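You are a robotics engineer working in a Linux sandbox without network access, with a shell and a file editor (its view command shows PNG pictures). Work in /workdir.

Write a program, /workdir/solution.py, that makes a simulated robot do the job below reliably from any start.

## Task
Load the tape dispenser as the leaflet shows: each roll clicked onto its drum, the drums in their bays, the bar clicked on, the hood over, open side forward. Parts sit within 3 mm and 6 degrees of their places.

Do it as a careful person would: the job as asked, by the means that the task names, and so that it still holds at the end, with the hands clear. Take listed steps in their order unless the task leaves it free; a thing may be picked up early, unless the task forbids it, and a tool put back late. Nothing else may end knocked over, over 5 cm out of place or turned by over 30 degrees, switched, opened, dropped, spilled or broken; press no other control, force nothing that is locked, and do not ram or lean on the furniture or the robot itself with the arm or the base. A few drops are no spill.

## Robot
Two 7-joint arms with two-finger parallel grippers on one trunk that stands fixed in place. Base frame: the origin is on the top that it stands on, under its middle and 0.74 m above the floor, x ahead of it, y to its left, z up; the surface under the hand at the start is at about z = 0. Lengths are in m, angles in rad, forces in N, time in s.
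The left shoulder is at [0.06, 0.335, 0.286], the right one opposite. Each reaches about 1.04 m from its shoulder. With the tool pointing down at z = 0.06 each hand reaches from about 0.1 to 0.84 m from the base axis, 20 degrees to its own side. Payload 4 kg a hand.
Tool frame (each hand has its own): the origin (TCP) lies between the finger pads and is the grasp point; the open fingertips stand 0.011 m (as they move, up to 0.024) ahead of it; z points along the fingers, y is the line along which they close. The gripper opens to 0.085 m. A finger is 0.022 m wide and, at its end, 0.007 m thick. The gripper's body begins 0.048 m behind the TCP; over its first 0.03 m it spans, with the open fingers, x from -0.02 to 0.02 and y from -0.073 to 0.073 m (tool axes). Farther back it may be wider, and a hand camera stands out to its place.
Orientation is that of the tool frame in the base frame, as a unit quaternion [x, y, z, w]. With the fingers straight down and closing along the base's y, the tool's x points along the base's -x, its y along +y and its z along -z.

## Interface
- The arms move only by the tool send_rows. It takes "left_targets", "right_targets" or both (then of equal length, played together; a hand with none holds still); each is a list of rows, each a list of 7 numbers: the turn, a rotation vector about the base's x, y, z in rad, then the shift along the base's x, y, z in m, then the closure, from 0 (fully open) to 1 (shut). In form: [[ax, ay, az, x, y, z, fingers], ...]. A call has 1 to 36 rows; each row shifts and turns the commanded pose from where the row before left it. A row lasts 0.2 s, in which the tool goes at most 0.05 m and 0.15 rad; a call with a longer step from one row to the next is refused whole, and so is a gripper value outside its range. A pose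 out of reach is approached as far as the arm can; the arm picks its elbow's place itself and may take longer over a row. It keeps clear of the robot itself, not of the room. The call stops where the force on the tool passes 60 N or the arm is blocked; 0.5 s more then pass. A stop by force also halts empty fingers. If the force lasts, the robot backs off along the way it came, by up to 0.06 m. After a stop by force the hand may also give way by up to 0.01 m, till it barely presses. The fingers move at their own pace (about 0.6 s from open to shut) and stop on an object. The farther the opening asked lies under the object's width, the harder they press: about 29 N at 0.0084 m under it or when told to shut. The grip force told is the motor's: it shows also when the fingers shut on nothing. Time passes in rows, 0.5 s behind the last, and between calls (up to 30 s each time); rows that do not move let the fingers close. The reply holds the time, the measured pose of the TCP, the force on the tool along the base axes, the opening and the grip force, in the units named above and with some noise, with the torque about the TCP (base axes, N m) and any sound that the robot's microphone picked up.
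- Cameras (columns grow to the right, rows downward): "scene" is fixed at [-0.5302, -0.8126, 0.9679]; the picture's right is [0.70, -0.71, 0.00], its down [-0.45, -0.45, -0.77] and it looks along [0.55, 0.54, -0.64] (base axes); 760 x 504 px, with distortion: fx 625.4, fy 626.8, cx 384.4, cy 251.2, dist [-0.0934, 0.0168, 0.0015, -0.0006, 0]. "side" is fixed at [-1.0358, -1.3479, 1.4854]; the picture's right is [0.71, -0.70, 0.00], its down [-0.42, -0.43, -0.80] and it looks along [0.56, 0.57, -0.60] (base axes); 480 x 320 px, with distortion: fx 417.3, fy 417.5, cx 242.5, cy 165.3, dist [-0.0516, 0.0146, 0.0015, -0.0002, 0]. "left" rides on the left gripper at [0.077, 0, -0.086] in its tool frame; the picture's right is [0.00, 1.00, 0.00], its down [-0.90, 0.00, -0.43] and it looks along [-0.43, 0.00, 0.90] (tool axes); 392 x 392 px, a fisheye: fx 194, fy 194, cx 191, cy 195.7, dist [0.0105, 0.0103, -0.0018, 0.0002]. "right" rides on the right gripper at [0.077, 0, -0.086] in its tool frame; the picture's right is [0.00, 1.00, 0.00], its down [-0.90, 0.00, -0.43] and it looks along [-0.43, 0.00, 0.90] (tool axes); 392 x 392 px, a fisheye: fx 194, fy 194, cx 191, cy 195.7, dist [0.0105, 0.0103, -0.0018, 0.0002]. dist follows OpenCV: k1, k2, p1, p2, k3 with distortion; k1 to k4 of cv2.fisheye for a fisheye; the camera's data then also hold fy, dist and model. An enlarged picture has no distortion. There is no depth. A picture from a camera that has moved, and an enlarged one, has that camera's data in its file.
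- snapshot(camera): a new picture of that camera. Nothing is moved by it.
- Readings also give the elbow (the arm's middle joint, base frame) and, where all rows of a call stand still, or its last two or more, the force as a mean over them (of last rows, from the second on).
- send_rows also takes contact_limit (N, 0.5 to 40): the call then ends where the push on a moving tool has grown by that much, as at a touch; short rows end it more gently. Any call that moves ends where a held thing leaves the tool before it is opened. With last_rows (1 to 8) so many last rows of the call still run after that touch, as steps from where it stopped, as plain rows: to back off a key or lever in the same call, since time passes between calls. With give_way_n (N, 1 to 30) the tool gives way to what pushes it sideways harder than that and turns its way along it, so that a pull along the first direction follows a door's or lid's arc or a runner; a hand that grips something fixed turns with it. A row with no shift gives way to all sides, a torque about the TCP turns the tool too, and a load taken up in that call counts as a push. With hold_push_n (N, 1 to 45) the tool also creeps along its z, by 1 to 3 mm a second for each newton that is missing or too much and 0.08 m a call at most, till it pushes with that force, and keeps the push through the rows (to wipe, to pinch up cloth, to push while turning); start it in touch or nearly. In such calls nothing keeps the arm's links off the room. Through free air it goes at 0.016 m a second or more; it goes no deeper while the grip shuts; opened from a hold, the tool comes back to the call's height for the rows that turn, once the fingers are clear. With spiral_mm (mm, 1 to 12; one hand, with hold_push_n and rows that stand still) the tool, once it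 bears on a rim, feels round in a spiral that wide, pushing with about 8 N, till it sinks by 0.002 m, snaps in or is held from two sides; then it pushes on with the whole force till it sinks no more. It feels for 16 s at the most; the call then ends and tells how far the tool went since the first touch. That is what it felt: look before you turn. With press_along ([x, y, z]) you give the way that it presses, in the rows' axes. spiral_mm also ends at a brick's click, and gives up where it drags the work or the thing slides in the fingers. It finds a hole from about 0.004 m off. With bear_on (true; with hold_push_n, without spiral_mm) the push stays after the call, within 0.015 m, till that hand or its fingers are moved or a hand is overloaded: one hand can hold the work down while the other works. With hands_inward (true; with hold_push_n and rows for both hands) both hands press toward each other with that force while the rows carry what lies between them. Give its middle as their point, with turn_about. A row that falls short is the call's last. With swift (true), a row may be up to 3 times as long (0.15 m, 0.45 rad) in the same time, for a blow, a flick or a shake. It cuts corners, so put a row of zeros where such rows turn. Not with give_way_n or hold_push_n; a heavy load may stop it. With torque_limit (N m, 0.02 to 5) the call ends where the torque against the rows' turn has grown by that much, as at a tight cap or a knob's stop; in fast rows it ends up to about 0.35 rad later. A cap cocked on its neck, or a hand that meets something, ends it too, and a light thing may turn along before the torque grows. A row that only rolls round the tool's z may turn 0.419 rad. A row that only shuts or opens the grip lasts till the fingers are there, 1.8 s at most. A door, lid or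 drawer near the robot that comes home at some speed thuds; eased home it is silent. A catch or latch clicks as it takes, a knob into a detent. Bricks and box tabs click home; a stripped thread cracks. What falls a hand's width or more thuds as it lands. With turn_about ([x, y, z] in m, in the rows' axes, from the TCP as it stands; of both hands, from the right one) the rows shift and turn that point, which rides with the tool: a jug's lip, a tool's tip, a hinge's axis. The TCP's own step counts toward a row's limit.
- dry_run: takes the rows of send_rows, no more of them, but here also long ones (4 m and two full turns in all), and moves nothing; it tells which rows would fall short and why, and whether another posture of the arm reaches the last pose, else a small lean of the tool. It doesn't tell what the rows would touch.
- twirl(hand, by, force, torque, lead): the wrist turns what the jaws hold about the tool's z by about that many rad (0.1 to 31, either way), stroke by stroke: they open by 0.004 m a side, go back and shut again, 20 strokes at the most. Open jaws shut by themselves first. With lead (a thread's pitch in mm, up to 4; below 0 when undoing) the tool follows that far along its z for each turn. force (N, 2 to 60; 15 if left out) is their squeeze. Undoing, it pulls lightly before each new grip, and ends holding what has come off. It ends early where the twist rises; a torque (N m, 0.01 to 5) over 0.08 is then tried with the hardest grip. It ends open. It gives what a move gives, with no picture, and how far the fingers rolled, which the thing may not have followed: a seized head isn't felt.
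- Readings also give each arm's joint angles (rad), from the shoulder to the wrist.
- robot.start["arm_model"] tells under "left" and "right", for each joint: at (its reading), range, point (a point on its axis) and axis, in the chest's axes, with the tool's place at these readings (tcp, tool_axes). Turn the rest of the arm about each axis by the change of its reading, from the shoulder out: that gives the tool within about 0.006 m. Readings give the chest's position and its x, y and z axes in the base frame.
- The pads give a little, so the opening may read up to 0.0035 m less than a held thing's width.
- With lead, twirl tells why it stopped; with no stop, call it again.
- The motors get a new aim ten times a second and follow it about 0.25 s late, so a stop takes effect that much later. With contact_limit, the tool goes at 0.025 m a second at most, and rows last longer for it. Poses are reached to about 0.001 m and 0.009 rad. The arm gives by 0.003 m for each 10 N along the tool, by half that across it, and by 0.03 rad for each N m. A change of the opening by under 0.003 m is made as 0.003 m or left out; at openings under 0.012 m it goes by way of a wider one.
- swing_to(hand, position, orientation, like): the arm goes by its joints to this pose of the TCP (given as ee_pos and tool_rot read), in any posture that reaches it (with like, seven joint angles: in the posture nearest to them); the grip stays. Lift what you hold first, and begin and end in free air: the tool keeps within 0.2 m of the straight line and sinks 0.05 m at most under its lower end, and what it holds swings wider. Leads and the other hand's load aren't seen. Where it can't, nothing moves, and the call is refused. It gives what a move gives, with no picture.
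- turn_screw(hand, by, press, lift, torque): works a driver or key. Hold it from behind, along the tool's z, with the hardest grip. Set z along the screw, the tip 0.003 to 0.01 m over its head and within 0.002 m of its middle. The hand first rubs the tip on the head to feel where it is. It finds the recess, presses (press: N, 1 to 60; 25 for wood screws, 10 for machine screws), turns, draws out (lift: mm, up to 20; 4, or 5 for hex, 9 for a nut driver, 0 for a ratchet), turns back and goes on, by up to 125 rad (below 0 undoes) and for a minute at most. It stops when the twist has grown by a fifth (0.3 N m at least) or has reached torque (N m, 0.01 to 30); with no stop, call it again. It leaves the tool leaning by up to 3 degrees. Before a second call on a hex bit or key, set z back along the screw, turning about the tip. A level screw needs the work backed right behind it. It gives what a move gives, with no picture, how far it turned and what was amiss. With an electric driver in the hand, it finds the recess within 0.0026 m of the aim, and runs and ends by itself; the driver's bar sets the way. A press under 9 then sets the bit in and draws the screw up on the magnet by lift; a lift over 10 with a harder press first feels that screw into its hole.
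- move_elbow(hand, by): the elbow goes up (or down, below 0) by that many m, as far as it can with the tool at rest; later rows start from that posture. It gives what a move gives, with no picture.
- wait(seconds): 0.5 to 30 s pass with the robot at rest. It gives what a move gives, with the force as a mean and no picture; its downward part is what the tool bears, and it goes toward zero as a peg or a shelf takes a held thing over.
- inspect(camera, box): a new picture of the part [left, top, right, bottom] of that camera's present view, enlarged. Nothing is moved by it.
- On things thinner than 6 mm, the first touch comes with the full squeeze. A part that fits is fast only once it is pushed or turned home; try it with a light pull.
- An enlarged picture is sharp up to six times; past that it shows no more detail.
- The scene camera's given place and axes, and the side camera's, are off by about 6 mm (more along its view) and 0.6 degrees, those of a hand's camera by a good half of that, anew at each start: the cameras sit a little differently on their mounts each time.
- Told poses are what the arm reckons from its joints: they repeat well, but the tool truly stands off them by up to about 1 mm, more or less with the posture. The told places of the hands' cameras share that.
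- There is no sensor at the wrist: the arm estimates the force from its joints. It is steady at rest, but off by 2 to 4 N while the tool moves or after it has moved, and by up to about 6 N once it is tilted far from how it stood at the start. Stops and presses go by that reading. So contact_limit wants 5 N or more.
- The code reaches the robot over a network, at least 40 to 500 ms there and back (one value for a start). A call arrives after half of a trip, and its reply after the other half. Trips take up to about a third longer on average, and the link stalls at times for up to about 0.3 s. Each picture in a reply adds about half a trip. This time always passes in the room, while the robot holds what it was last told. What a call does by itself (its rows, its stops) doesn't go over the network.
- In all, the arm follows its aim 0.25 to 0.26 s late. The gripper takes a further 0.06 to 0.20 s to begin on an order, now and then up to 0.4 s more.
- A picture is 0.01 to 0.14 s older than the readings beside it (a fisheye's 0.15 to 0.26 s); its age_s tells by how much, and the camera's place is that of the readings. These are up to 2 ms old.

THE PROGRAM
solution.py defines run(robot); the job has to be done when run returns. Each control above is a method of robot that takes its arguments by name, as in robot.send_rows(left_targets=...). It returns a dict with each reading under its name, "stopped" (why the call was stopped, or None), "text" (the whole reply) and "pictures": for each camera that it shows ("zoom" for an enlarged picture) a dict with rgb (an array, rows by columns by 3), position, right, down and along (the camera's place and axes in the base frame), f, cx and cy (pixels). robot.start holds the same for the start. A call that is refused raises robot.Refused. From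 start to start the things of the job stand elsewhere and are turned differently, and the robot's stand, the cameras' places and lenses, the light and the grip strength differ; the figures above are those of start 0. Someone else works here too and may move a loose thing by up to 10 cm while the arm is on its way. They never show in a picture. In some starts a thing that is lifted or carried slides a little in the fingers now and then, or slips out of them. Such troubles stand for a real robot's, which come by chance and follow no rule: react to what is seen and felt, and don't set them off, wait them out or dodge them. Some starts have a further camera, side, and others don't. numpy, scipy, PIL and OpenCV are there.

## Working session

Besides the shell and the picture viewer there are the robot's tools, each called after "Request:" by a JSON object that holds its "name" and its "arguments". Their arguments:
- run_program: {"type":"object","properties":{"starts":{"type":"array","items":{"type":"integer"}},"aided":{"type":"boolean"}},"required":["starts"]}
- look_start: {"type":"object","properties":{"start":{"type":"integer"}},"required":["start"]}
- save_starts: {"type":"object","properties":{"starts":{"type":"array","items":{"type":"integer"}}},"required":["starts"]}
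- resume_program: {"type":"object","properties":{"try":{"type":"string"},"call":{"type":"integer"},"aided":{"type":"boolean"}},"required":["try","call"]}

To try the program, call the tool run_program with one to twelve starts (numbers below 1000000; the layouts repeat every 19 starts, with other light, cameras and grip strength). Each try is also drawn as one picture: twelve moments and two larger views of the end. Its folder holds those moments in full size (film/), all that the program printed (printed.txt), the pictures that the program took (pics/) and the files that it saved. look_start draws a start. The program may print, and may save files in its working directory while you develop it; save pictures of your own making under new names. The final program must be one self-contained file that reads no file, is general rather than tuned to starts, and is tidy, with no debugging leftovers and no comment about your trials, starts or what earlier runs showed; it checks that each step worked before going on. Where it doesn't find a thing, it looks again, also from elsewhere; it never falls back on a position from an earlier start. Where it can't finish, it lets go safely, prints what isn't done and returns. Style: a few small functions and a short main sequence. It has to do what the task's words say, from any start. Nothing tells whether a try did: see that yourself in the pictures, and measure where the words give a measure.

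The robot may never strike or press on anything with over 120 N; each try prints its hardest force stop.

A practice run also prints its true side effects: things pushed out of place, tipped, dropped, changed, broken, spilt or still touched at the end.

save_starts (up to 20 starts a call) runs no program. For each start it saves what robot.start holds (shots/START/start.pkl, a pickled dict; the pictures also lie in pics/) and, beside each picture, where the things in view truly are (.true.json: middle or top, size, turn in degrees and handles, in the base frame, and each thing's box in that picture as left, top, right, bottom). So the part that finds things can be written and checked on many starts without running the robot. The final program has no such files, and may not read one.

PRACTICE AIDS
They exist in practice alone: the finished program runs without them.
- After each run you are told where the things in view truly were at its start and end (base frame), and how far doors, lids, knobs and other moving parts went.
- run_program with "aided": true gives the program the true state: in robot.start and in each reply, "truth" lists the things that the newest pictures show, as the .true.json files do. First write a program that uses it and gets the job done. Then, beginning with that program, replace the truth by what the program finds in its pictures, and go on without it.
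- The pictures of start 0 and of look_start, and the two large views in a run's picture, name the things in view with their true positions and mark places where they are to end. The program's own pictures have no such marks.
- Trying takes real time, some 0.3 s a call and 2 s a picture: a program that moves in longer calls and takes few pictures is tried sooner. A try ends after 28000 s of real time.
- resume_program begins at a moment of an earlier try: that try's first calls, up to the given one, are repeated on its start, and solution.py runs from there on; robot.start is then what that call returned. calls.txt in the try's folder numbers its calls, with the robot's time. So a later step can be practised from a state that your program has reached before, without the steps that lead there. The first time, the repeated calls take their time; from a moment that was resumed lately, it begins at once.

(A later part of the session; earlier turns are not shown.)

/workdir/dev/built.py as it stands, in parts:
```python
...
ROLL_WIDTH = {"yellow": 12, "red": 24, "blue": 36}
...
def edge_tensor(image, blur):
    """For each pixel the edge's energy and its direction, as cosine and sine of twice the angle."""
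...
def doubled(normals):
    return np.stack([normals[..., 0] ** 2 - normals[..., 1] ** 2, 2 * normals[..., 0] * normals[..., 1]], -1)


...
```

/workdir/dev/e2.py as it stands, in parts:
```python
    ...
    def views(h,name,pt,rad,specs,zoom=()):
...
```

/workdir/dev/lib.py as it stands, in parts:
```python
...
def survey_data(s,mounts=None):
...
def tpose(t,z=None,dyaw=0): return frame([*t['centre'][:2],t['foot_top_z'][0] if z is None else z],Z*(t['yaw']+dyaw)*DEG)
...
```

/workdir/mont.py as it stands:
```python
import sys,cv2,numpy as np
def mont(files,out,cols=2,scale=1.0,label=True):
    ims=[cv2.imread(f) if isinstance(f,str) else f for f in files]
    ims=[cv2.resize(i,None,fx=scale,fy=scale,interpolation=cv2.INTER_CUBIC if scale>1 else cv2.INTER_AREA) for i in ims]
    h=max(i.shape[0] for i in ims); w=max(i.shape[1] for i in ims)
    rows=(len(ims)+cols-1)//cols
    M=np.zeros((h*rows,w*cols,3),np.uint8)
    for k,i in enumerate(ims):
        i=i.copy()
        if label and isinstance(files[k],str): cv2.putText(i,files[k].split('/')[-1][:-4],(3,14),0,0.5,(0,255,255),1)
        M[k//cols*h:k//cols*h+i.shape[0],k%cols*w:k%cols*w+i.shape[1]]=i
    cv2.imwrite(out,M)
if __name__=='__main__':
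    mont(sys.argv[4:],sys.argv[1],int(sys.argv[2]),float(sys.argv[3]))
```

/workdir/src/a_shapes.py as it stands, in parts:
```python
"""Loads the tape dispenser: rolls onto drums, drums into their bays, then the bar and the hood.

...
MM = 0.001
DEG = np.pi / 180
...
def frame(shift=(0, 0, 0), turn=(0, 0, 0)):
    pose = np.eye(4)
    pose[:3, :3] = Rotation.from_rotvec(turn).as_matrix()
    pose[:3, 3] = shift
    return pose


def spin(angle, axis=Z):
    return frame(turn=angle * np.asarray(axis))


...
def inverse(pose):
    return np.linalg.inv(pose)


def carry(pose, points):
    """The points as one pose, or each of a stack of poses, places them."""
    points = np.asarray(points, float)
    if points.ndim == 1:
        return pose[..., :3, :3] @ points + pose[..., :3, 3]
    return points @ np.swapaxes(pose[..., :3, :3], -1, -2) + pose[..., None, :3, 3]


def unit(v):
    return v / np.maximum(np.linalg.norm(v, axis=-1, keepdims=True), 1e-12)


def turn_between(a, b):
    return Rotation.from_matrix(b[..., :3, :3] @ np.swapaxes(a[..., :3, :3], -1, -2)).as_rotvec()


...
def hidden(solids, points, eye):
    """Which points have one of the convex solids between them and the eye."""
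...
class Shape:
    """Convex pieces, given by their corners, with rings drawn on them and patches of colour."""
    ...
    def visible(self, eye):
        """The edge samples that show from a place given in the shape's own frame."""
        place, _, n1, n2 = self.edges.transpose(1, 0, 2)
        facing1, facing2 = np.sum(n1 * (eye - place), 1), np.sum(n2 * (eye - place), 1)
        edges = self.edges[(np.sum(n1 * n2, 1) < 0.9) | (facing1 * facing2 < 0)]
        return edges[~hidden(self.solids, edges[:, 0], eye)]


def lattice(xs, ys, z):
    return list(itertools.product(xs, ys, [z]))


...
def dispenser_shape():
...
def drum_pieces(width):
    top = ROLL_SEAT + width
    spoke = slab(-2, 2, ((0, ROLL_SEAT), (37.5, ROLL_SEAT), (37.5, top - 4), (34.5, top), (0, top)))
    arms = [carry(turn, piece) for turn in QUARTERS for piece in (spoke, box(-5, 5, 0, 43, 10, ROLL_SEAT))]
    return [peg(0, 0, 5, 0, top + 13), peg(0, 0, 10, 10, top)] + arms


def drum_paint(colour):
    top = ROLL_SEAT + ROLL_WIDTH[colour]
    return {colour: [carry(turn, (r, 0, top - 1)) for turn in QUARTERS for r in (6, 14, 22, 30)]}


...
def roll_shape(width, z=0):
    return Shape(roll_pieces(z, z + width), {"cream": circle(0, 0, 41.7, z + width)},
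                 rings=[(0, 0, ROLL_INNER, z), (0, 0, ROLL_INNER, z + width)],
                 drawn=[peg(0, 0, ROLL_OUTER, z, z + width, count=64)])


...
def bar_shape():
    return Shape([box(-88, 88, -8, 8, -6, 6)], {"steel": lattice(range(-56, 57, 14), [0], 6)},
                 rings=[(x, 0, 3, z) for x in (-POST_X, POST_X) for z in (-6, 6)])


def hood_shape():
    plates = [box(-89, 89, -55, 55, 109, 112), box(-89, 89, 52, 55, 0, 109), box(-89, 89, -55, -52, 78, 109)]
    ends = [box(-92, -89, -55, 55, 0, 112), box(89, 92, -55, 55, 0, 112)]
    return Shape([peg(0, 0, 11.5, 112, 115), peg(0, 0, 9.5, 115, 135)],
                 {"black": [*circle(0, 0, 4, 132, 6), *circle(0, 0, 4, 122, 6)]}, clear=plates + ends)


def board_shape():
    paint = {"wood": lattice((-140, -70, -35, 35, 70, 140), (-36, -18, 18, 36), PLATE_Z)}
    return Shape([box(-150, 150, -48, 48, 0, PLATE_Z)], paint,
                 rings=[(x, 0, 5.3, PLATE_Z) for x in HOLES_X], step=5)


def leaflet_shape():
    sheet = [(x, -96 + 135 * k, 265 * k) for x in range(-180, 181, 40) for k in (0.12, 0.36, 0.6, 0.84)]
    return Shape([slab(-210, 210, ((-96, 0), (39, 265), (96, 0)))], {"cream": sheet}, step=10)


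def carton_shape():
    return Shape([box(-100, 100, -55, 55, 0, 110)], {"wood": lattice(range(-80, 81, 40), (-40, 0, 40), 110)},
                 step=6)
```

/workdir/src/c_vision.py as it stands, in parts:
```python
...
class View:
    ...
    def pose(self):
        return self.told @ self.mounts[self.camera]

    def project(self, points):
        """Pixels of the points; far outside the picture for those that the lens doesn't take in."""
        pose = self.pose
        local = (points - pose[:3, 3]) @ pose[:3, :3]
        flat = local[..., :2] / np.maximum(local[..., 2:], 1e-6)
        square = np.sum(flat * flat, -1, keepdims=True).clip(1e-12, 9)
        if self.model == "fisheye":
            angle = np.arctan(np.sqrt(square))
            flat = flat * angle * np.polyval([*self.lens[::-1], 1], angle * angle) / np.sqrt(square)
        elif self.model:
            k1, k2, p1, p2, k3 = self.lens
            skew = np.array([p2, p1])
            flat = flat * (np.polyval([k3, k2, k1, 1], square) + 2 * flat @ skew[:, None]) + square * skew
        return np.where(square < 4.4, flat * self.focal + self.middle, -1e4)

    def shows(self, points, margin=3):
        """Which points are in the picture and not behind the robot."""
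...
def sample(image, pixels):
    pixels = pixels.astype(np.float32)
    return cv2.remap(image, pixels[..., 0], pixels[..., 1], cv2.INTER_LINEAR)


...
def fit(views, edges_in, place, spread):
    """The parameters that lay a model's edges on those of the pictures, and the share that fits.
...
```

View /workdir/view/a.png

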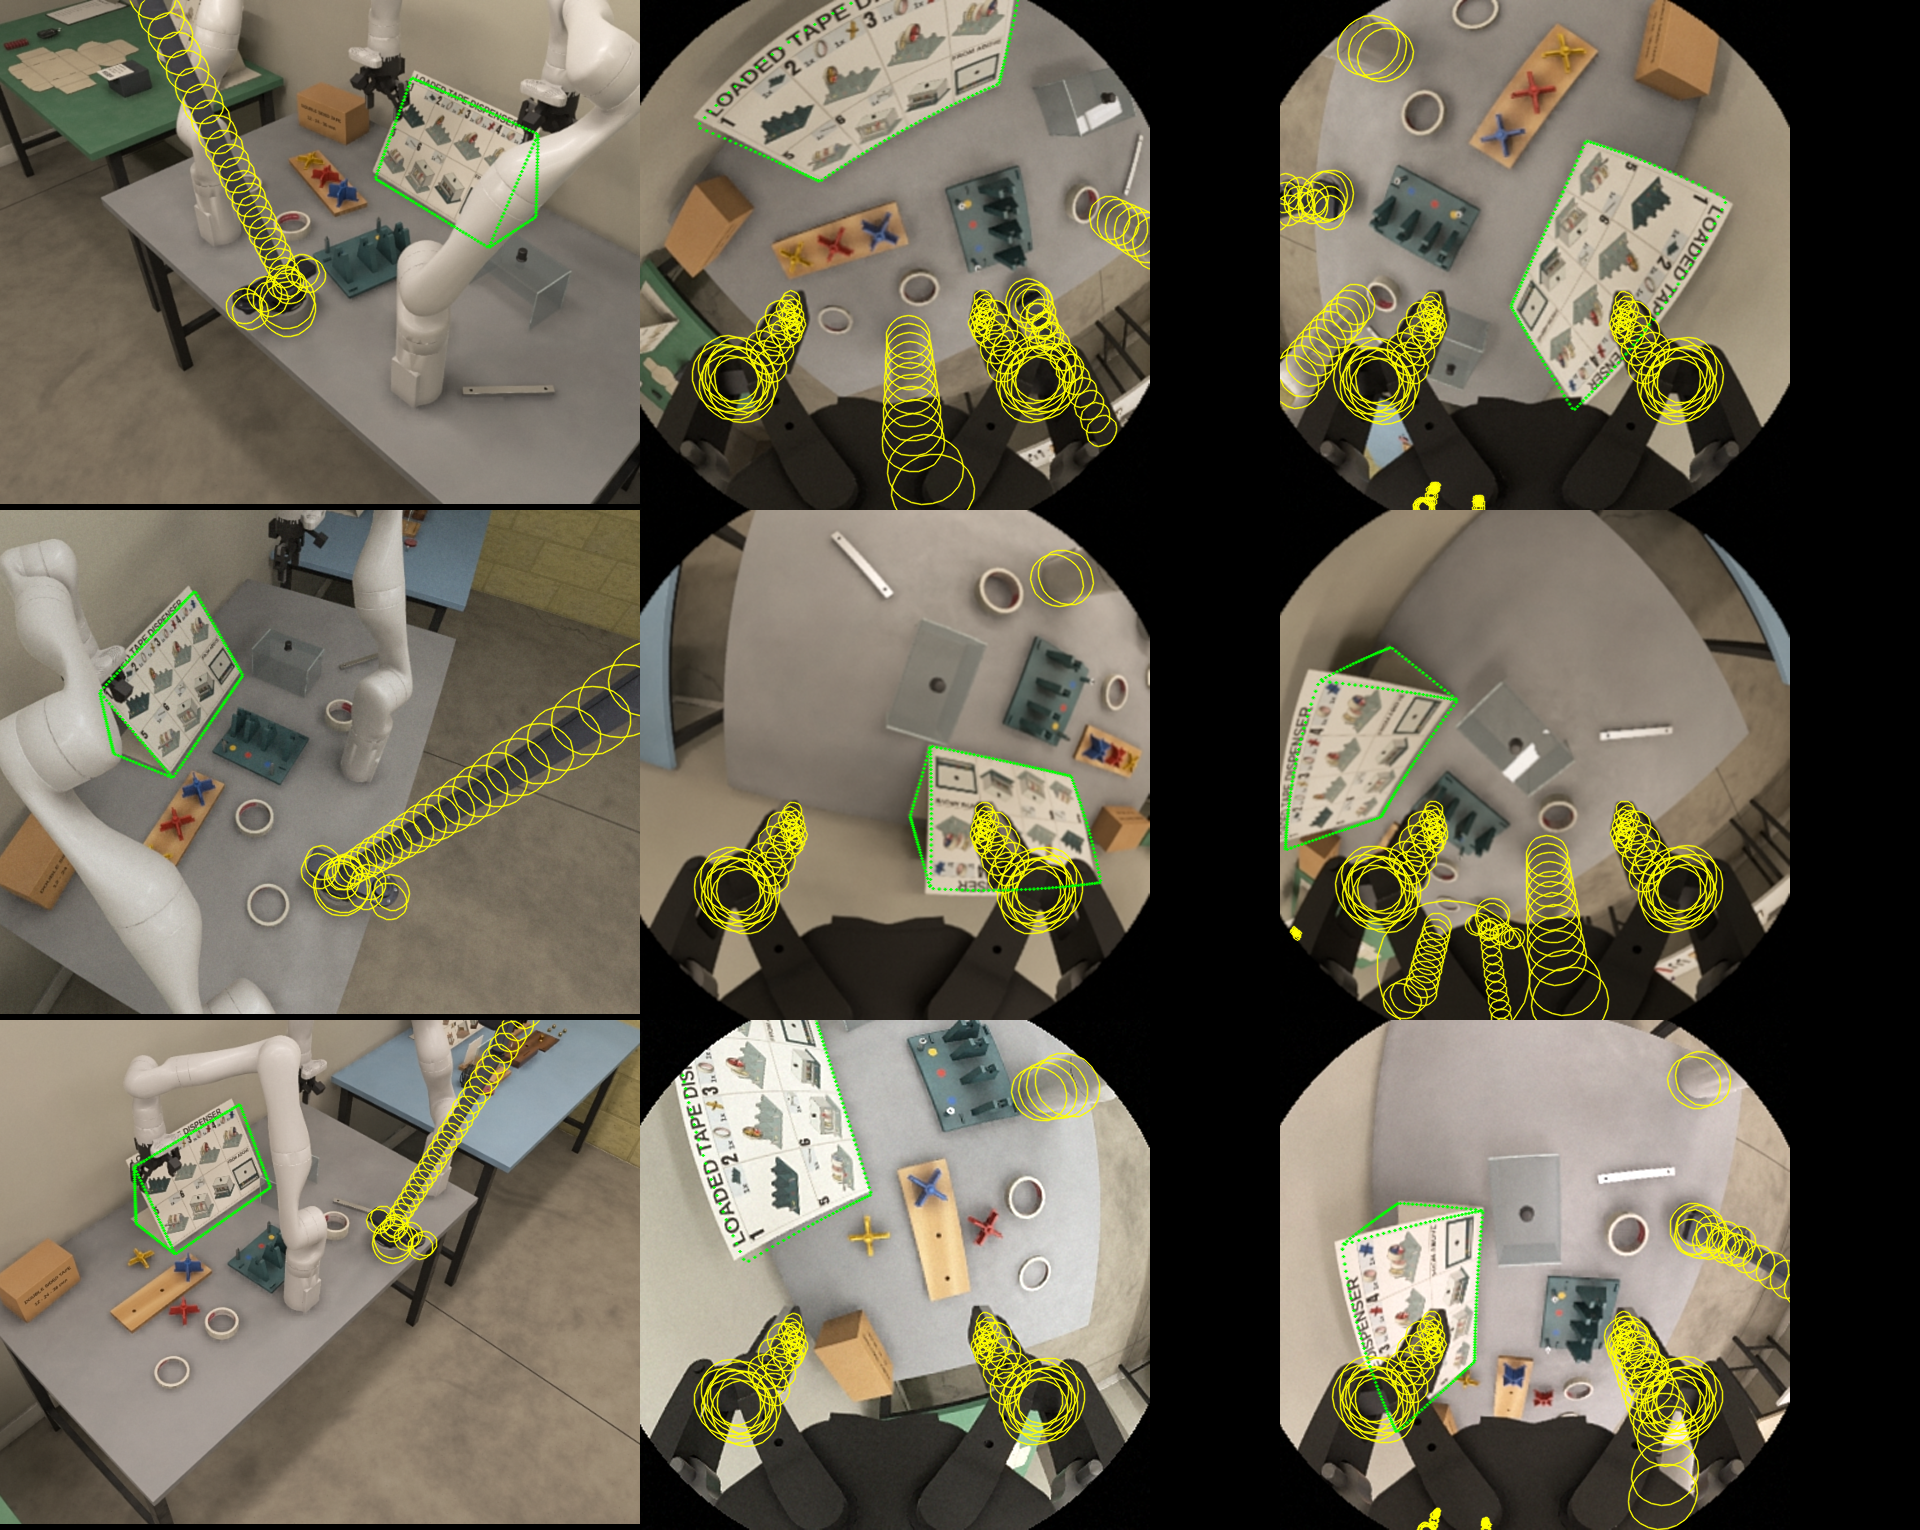

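```bash
cd /workdir && sed -i 's/square < 4.4/square < 3.5/' src/c_vision.py && cat > dev/t2.py <<'E'
from lib import *
L=leaflet_shape()
for s in (0,1,2,3,4,8,9):
    V,T,ch,m=survey_data(s); V=[v for v in V if v.tag=='survey']; P=tpose(T['leaflet'])
    def place(x,v,p):
        k=p[:,2:]/0.265
        return carry(P@frame([x[0],x[1],0],Z*x[2]),p*[1+x[5]/0.21,1,1]+k*[0,x[3],x[4]])
    def edges(x,v):
        e=L.visible(carry(inverse(P),v.pose[:3,3])); e=e[e[:,0,1]<-0.096+0.135*e[:,0,2]/0.265+0.002]; return e[v.shows(place(x,v,e[:,0]))]
    t=time.time(); print(s,*fit(V,edges,place,np.array([.003,.003,.01,.008,.008,.003])),round(time.time()-t,2))
# colours
S={'dispenser':dispenser_shape(),'board':board_shape(),'hood':hood_shape(),'bar':bar_shape(),'leaflet':L,'carton':carton_shape()}
for c,w in ROLL_WIDTH.items(): S[c]=Shape(drum_pieces(w),drum_paint(c))
for n,w in zip(('narrow','medium','wide'),(12,24,36)): S[n]=roll_shape(w)
out={}
for s in (0,1,2,3,4,6,7,8,9,10,15,18):
    V,T,ch,m=survey_data(s)
    for v in V:
        if v.tag not in('start','survey'): continue
        G=np.array(lattice(np.arange(0,.6,.02),np.arange(-.5,.5,.02),0)); G=G[v.shows(G)]
        if len(G)<50: continue
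        tab=np.median(sample(v.rgb,v.project(G)[None])[0],0)
        out.setdefault('table',[]).append(np.log((sample(v.rgb,v.project(G)[None])[0]+8.)/(tab+8)))
        for n,sh in S.items():
            t=[t for k,t in T.items() if n in k and (n!='red' or 'drum' in k)]
            if not t: continue
            P=tpose(t[0],0.006 if n=='bar' else None,45 if n in ROLL_WIDTH else 0)
            for c,p in sh.paint.items():
                p=carry(P,p); p=p[v.shows(p)]
                if len(p): out.setdefault(n,[]).append(np.log((sample(v.rgb,v.project(p)[None])[0]+8.)/(tab+8)))
for n,a in out.items():
    a=np.vstack(a); f=np.c_[a[:,0]-a[:,1],a[:,1]-a[:,2],a.mean(1)]
    print(f'{n:10}',*[np.percentile(f[:,i],[10,30,50,70,90]).round(2) for i in range(3)])
E
cd dev && python3 t2.py
```

```text
0 [-0.    -0.001 -0.004  0.016 -0.002  0.001] 0.6830357142857143 0.21
1 [ 0.001 -0.    -0.005  0.012  0.008 -0.002] 0.45484949832775917 0.2
2 [-0.002  0.001 -0.001  0.016 -0.007 -0.   ] 0.42688330871491875 0.2
3 [ 0.002 -0.001 -0.006  0.014  0.003 -0.001] 0.49538461538461537 0.19
4 [-0.003  0.002 -0.004  0.01   0.002  0.   ] 0.4429223744292237 0.22
8 [ 0.002 -0.     0.001  0.014  0.003  0.003] 0.6507413509060955 0.2
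9 [-0.002  0.001  0.013  0.009  0.004  0.002] 0.6464646464646465 0.21
table      [-0.07 -0.02 -0.01  0.    0.03] [-0.03 -0.02 -0.01  0.    0.06] [-0.37 -0.09  0.    0.06  0.21]
dispenser  [-0.33 -0.25 -0.2  -0.17 -0.14] [-0.06 -0.04 -0.03 -0.03 -0.01] [-0.93 -0.55 -0.38 -0.3  -0.21]
board      [0.11 0.16 0.18 0.21 0.25] [0.14 0.25 0.28 0.31 0.37] [-0.27 -0.04  0.03  0.09  0.15]
hood       [-0.04 -0.01  0.    0.01  0.02] [-0.02 -0.    0.01  0.02  0.04] [-1.12 -0.87 -0.67 -0.52 -0.33]
bar        [-0.05 -0.03 -0.02 -0.    0.01] [-0.05 -0.03 -0.02 -0.    0.02] [-0.12  0.19  0.38  0.5   0.57]
leaflet    [-0.06 -0.02 -0.01  0.    0.02] [0.   0.02 0.03 0.04 0.05] [-0.12  0.08  0.3   0.36  0.41]
yellow     [0.11 0.17 0.2  0.23 0.27] [0.29 0.5  0.64 0.81 1.19] [-0.58 -0.29 -0.16 -0.07  0.03]
red        [0.16 0.45 0.64 0.79 0.99] [0.01 0.05 0.11 0.18 0.28] [-0.92 -0.6  -0.44 -0.27 -0.04]
blue       [-0.36 -0.24 -0.15 -0.06  0.06] [-0.48 -0.39 -0.32 -0.2  -0.04] [-0.71 -0.46 -0.3  -0.17 -0.02]
narrow     [-0.01 -0.    0.    0.01  0.03] [-0.01  0.    0.02  0.03  0.04] [-0.03  0.15  0.23  0.31  0.4 ]
medium     [-0.01 -0.    0.01  0.02  0.04] [-0.01  0.01  0.02  0.03  0.05] [-0.18  0.09  0.22  0.3   0.38]
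wide       [-0.01  0.    0.01  0.02  0.05] [-0.01  0.01  0.02  0.03  0.06] [-0.21  0.06  0.2   0.29  0.39]
carton     [0.19 0.21 0.22 0.24 0.25] [0.27 0.31 0.32 0.33 0.34] [-0.14 -0.11 -0.09 -0.06 -0.01]
```

```bash
cd /workdir && sed -i 's/-96 + 135 \* k/-96 + 148 * k/; s/(39, 265)/(52, 266)/' src/a_shapes.py && cat > src/d_search.py <<'E'
# ---------------------------------------------------------------- searching the table

CELL = 4 * MM
TABLE_AREA = np.array([[-0.3, -1.1], [1.25, 1.1]])
# Red over green, green over blue and brightness, as logarithms against the table: mean, then spread.
COLOURS = {"teal": ((-0.22, -0.03, -0.45), (0.09, 0.07, 0.45)), "wood": ((0.19, 0.29, 0), (0.07, 0.09, 0.3)),
           "yellow": ((0.2, 0.85, -0.15), (0.12, 0.3, 0.4)), "red": ((0.75, 0.13, -0.4), (0.3, 0.16, 0.45)),
           "blue": ((-0.2, -0.38, -0.3), (0.2, 0.14, 0.4)), "cream": ((0, 0.03, 0.36), (0.06, 0.06, 0.18)),
           "steel": ((-0.02, -0.02, 0.4), (0.06, 0.06, 0.3)), "black": ((0, 0, -1.0), (0.08, 0.08, 0.4))}


def table_tint(view):
    """The picture as logarithms against the colour of the table."""
    spots = np.array(lattice(np.arange(0, 0.7, 0.015), np.arange(-0.6, 0.6, 0.015), 0))
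    spots = spots[view.shows(spots)]
    image = np.log(view.rgb.astype(np.float32) + 8)
    seen = sample(image, view.project(spots)[None])[0] if len(spots) > 60 else image[::4, ::4].reshape(-1, 3)
    greys = seen[np.ptp(seen, axis=1) <= np.median(np.ptp(seen, axis=1)) + 0.05]
    return image - np.median(greys, 0)


class TopView:
    """Maps of edges and colours at any height over the table, merged from several views."""

    def __init__(self, views, area, screens):
        self.views, self.screens, self.corner = views, screens, area[0]
        self.tints = [table_tint(view) for view in views]
        self.coarse = np.ceil((area[1] - area[0]) / (4 * CELL)).astype(int)
        self.layers = {}

    def layer(self, level):
        if level not in self.layers:
            xs, ys = (self.corner[k] + (4 * np.arange(self.coarse[k]) + 1.5) * CELL for k in (0, 1))
            points = np.array(lattice(xs, ys, level * CELL))
            total, weights = 0, 0.05
            for view, tint in zip(self.views, self.tints):
                eye = view.pose[:3, 3]
                shown = view.shows(points)
                for solids, pose in self.screens:
                    shown &= ~hidden(solids, carry(inverse(pose), points), carry(inverse(pose), eye))
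                rays = eye - points
                blur = np.linalg.norm(rays, axis=1) / view.focal[0] / unit(rays)[:, 2].clip(0.05) ** 0.5
                weight = shown / (1 + (blur / CELL) ** 4) * (1 if view.camera in SIDES else 0.25)
                weight = self.refined(cv2.erode(weight.reshape(self.coarse), None))
                image = sample(tint, self.refined(view.project(points)))
                total = total + weight[..., None] * self.features(image)
                weights = weights + weight
            self.layers[level] = np.ascontiguousarray(np.moveaxis(total / weights[..., None], -1, 0))
        return self.layers[level]

    def refined(self, coarse):
        return cv2.resize(coarse.reshape(*self.coarse, -1).astype(np.float32), None, fx=4, fy=4)

    @staticmethod
    def features(image):
        tensor, _ = edge_tensor(image, 0.6)
        edges = cv2.GaussianBlur(tensor[..., 1:] / (tensor[..., :1] + 0.08), (0, 0), 0.7)
        mix = np.array([[1, -1, 0], [0, 1, -1], [1 / 3] * 3])
        likes = [cv2.transform(image, np.c_[mix, -np.array(mean)] / np.array(spread)[:, None])
                 for mean, spread in COLOURS.values()]
        return cv2.merge([edges] + [cv2.exp(cv2.transform(k * k, np.full((1, 3), -0.5))) for k in likes])

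    def gathered(self, points, channel, weights):
        """For every place on the table, the weighted sum of a map at these offsets from it."""
        total = np.zeros(4 * self.coarse, np.float32)
        for (i, j, level), weight in zip(np.round(points / CELL).astype(int), weights):
            rows, columns = (np.s_[max(0, -k):max(0, n - max(0, k))] for k, n in zip((i, j), total.shape))
            source = self.layer(level)[channel][max(0, i):, max(0, j):]
            target = total[rows, columns]
            target += np.float32(weight) * source[:target.shape[0], :target.shape[1]]
        return total

    def scores(self, shape, pose):
        edges = shape.visible(carry(inverse(pose), 5 * Z + 0.01 * X))
        edges = edges[np.abs(edges[:, 1] @ pose[2, :3]) < 0.5]
        edges = edges[np.linspace(0, len(edges) - 1, 70).astype(int)]
        places, normals = carry(pose, edges[:, 0]), unit(edges[:, 1] @ pose[:2, :3].T) * (1, -1)
        outline = sum(self.gathered(places, k, doubled(normals)[:, k] / len(edges)) for k in (0, 1))
        tones = [self.gathered(carry(pose, points), 2 + list(COLOURS).index(colour), [1 / len(points)] * len(points))
                 for colour, points in shape.paint.items()]
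        return outline.clip(0) * np.prod(tones, 0) ** (1 / len(tones))

    def candidates(self, shape, rests, period, count=4):
        """The likeliest poses of a shape, with their scores."""
        step = min(0.3, 1.6 * CELL / np.linalg.norm(shape.skin[:, :2], axis=1).max())
        poses = [spin(yaw) @ rest for rest, turn in zip(rests, period)
                 for yaw in np.linspace(0, turn, int(turn / step) + 1, endpoint=False)]
        best, which = np.zeros(4 * self.coarse, np.float32), np.zeros(4 * self.coarse, int)
        for k, pose in enumerate(poses):
            score = self.scores(shape, pose)
            which[score > best] = k
            best = np.maximum(best, score)
        peaks = np.argwhere((best == cv2.dilate(best, np.ones((15, 15)))) & (best > 0.004))
        peaks = sorted(map(tuple, peaks), key=lambda peak: -best[peak])[:count]
        return [(float(best[p]), frame([*self.corner + np.array(p) * CELL, 0]) @ poses[which[p]]) for p in peaks]


SIDES = ("left", "right")
E
cat > dev/t3.py <<'E'
from lib import *
S={'leaflet':(leaflet_shape(),360),'dispenser':(dispenser_shape(),360),'board':(board_shape(),180),'hood':(hood_shape(),180),'bar':(bar_shape(),180),'carton':(carton_shape(),180)}
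for c,w in ROLL_WIDTH.items(): S[c]=(Shape(drum_pieces(w),drum_paint(c),step=2.5),90)
for n,w in zip(('narrow','medium','wide'),(12,24,36)): S[n]=(roll_shape(w),1)
for s in map(int,sys.argv[1:]):
    V,T,ch,m=survey_data(s); V=[v for v in V if v.tag in('start','survey')]
    t0=time.time(); top=TopView(V,TABLE_AREA,[]); line=[]
    for n,(sh,per) in S.items():
        t1=time.time()
        C=top.candidates(sh,[frame([0,0,0.006 if n=='bar' else 0.002 if n in ROLL_WIDTH else 0])],[per*DEG])
        t=[t for k,t in T.items() if n in k and (n!='red' or 'drum' in k)]
        if not t: line.append(f'{n}:?{C[0][0]:.2f}' if C else n+':none'); continue
        P=tpose(t[0],None,45 if n in ROLL_WIDTH else 0)
        d=[np.linalg.norm((c[1]-P)[:2,3]) for c in C]; k=int(np.argmin(d)); oth=max([c[0] for i,c in enumerate(C) if i!=k]+[0])
        a=(turn_between(P,C[k][1])[2]/DEG+per/2)%per-per/2
        line.append(f"{'**' if k or d[k]>0.015 else ''}{n[:4]} {C[k][0]:.2f}/{oth:.2f} {d[k]*1000:.0f}mm {a:.0f}d")
    print(s,f'{time.time()-t0:.0f}s',' | '.join(line),flush=True)
E
cd dev && python3 t3.py 0 7
```

```text
0 23s leaf 0.29/0.16 4mm -1d | disp 0.20/0.04 0mm -1d | boar 0.37/0.20 4mm -1d | hood 0.15/0.10 3mm 1d | bar 0.47/0.38 6mm -1d | carton:?0.35 | yell 0.24/0.05 4mm 3d | red 0.22/0.01 2mm 3d | blue 0.19/0.02 2mm 3d | narr 0.55/0.41 1mm 0d | medi 0.50/0.41 2mm 0d | **wide 0.21/0.39 3mm 0d
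7 25s **leaf 0.23/0.24 19mm 0d | disp 0.21/0.03 1mm 1d | board:?0.45 | hood 0.25/0.06 5mm -2d | bar 0.44/0.26 4mm 2d | carton:?0.20 | yell 0.11/0.03 1mm -4d | red 0.02/0.02 8mm 3d | blue 0.10/0.02 4mm -2d | **narr 0.25/0.30 4mm 0d | medi 0.27/0.16 5mm 0d | **wide 0.15/0.18 4mm 0d
```

```bash
cd /workdir && cat runs/006_start5/printed.txt | cut -c1-220 | head -48; cat runs/005_start5/printed.txt | cut -c1-260 | sed -n 5,24p
```

```text
swing left [ 1.3   0.02 -0.    2.21 -0.    0.92 -1.3 ] [-0.08  0.   -0.08 -0.   -0.    0.    0.  ] [-0.0006 -0.0001 -0.0001] 11.4 
grip0.025 t 12.9 [0.1275 0.0825 0.2059] F [1.2, -1.4, -0.7] w 0.0252 0.0  None
down t 14.7 [0.1281 0.0835 0.0269] F [0.2, -1.2, -0.4] w 0.0252 0.1  None
grip0.0 t 16.3 [0.1283 0.0829 0.0266] F [0.5, -0.4, -0.5] w 0.0076 33.0  None
grip0.02 t 17.6 [0.1283 0.083  0.0265] F [0.4, -0.5, -0.3] w 0.0194 0.0  None
grip0.004 t 18.9 [0.1282 0.083  0.0264] F [0.3, -0.4, -0.4] w 0.0079 13.5  None
grip0.02 t 20.3 [0.1283 0.083  0.0264] F [0.6, -0.3, -0.5] w 0.0205 0.0  None
grip0.006 t 21.6 [0.1283 0.083  0.0264] F [0.7, -0.5, -0.4] w 0.0079 19.8  None
grip0.02 t 22.9 [0.1283 0.083  0.0263] F [0.5, -0.4, -0.4] w 0.0202 0.1  None
grip0.0075 t 24.0 [0.1282 0.083  0.0263] F [0.5, -0.4, -0.4] w 0.0083 20.7  None
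grip0.02 t 25.4 [0.1282 0.0831 0.0262] F [0.2, -0.4, -0.4] w 0.0202 0.1  None
grip0.009 t 26.4 [0.1282 0.0831 0.0261] F [0.4, -0.6, -0.4] w 0.0086 1.0  None
grip0.02 t 28.4 [0.1282 0.0831 0.0261] F [0.4, -0.5, -0.6] w 0.0194 0.1  None
grip0.007 t 29.5 [0.1282 0.0831 0.0261] F [0.2, -0.6, -0.7] w 0.0086 3.3  None
grip0.02 t 30.9 [0.1282 0.0831 0.0271] F [0.1, 0.0, -0.7] w 0.0205 0.1  None
grip0.007 t 32.1 [0.1282 0.0832 0.0269] F [0.2, 0.1, -0.7] w 0.0083 4.9  None
up t 33.2 [0.128  0.0819 0.1004] F [0.7, 0.2, -0.3] w 0.0083 4.1 None None
    narrow tape roll [0.128, 0.122, 0.079] 105.0 0 [0.073, 0.085]
    yellow drum [0.409, 0.193, 0.023] -100.0 0 [0.004, 0.042]
    narrow tape roll [0.41, 0.191, 0.039] 94.0 0 [0.033, 0.046]
set t 40.0 [0.4015 0.1526 0.0464] F [0.6, -0.4, 1.4] w 0.0094 5.7  None
    yellow drum [0.408, 0.194, 0.023] -99.0 0 [0.004, 0.042]
    narrow tape roll [0.41, 0.193, 0.031] 94.0 7 [0.019, 0.043]
grip0.025 t 41.8 [0.4014 0.1527 0.0463] F [0.2, 0.1, 0.3] w 0.0245 0.0  None
    yellow drum [0.408, 0.194, 0.023] -99.0 0 [0.004, 0.042]
    narrow tape roll [0.408, 0.194, 0.024] 95.0 0 [0.018, 0.03]
grip0.073 t 44.6 [0.4024 0.1521 0.0801] F [-0.1, -0.6, -0.4] w 0.0734 0.2  None
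STOP left stopped in row 8 (left hand): the force on the tool changed by as much as was asked; the commanded pose now lies on the row's line, as far along as the tool got
off left [ 0.0001 -0.0002  0.0055] 0.008 left joints allow a turn about the tool's z of: [4.363, -4.014] | stopped in row 8 (left hand): the force on the tool changed by as much as was asked; the commanded pose now lies 
touch t 48.0 [0.4091 0.1928 0.0455] F [1.4, -0.6, 1.3] w 0.0734 0.4 stopped in row 8 (left hand): the force on the tool changed  None
push19 t 49.7 [0.4092 0.192  0.0434] F [-2.3, -0.1, 17.9] w 0.0756 6.4  snap
STOP left stopped in row 1 (left hand): the held thing left the tool; the commanded pose is now the measured one
off left [-0.0003  0.0009 -0.007 ] 0.004 left joints allow a turn about the tool's z of: [4.363, -4.014] | stopped in row 1 (left hand): the held thing left the tool; the commanded pose is now the measured one
grip0.03 t 52.8 [0.4095 0.1934 0.0803] F [0.4, -0.3, 0.4] w 0.0302 0.0  None
grip0 t 54.9 [0.4079 0.1928 0.0544] F [0.8, 0.3, 0.2] w 0.0101 32.9  None
    yellow drum [0.41, 0.193, 0.219] -100.0 0 [0.2, 0.238]
    narrow tape roll [0.41, 0.193, 0.219] 94.0 0 [0.213, 0.225]
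swing right [ 0.1  -0.05 -0.    1.55  0.    1.65 -0.1 ] [ 0.11 -0.    0.1  -0.    0.01  0.   -0.01] [-0.0001 -0.0002  0.0004] 8.9 
refused left [0.33  0.002 0.27 ] [[ 0.07  0.79 -0.    2.44 -1.64  1.58 -1.48]] it found no way there; nothing moved
    yellow drum [0.41, 0.193, 0.219] -100.0 0 [0.2, 0.238]
    narrow tape roll [0.41, 0.193, 0.219] 94.0 0 [0.212, 0.225]
grip0.035 t 68.1 [ 0.35   -0.3002  0.4202] F [-0.8, -0.2, -0.5] w 0.0353 0.1  None
swing right [ 0.83  0.21 -0.    1.32  0.    1.61 -0.84] [-0.05  0.01 -0.07 -0.    0.02  0.   -0.01] [-0.0004  0.0001 -0.0003] 3.1 
down t 75.0 [ 0.3304 -0.0298  0.3271] F [-2.1, 0.8, 2.2] w 0.0353 0.2  None
grip0 t 76.9 [ 0.3304 -0.0298  0.327 ] F [-2.2, 0.6, 2.3] w 0.0 24.5  None
left t 76.9 [0.4097 0.1933 0.2499] F [0.1, 0.4, -0.4] w 0.0101 32.9 None None
grip0.03 t 78.0 [0.4097 0.1933 0.2499] F [0.3, 0.1, -0.1] w 0.0295 0.0  thud
    yellow drum [0.408, 0.193, 0.023] -100.0 0 [0.004, 0.042]
down t 18.8 [0.1277 0.0816 0.0262] F [1.2, 0.3, 1.4] w 0.0302 0.0 None left joints allow a turn about the tool's z of: [5.76, -3.142]
grip0 t 20.1 [0.1279 0.0818 0.0262] F [1.1, 0.5, 1.3] w 0.0076 33.0 None left joints allow a turn about the tool's z of: [5.76, -3.142]
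up t 21.5 [0.1282 0.0813 0.1002] F [0.5, 0.2, -0.2] w 0.0076 32.9 None 
    narrow tape roll [0.128, 0.122, 0.081] 105.0 1 [0.074, 0.087]
    yellow drum [0.409, 0.193, 0.023] -100.0 0 [0.004, 0.042]
    narrow tape roll [0.409, 0.192, 0.04] 95.0 0 [0.033, 0.046]
STOP left stopped in row 9 (left hand): the force on the tool changed by as much as was asked; the commanded pose now lies on the row's line, as far along as the tool got
off left [ 0.0007 -0.0002  0.0052] 0.016 left joints allow a turn about the tool's z of: [4.538, -3.84] | stopped in row 9 (left hand): the force on the tool changed by as much as was asked; the commanded pose now lies on the row's line, as far along as the to
set t 28.4 [0.4025 0.1517 0.0487] F [0.5, 0.2, 0.1] w 0.0079 32.7 stopped in row 9 (left hand): the force on the tool changed by as much as was asked; the commanded pose now lies on the row's line, as far along as the tool got left joints allow a turn about th
    yellow drum [0.409, 0.193, 0.023] -100.0 0 [0.004, 0.042]
    narrow tape roll [0.411, 0.192, 0.033] 95.0 6 [0.021, 0.044]
grip0.03 t 30.6 [0.4019 0.1527 0.048 ] F [0.9, 0.1, -1.1] w 0.0299 0.0 None left joints allow a turn about the tool's z of: [4.538, -3.84]
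    yellow drum [0.409, 0.193, 0.023] -100.0 0 [0.004, 0.042]
    narrow tape roll [0.409, 0.194, 0.024] 96.0 0 [0.018, 0.03]
grip0.0765 t 33.2 [0.4023 0.1511 0.0804] F [0.7, -0.4, -0.4] w 0.0763 0.0 None left joints allow a turn about the tool's z of: [4.538, -3.84]
STOP left stopped in row 13 (left hand): the force on the tool changed by as much as was asked; the commanded pose now lies on the row's line, as far along as the tool got
off left [0.0011 0.     0.0044] 0.003 left joints allow a turn about the tool's z of: [4.363, -4.014] | stopped in row 13 (left hand): the force on the tool changed by as much as was asked; the commanded pose now lies on the row's line, as far along as the too
touch t 37.8 [0.4101 0.193  0.0444] F [1.5, -0.3, 1.8] w 0.0763 0.3 stopped in row 13 (left hand): the force on the tool changed by as much as was asked; the commanded pose now lies on the row's line, as far along as the tool got left joints allow a turn about
    yellow drum [0.409, 0.193, 0.023] -100.0 0 [0.004, 0.042]
    narrow tape roll [0.409, 0.193, 0.024] 96.0 0 [0.018, 0.03]
```

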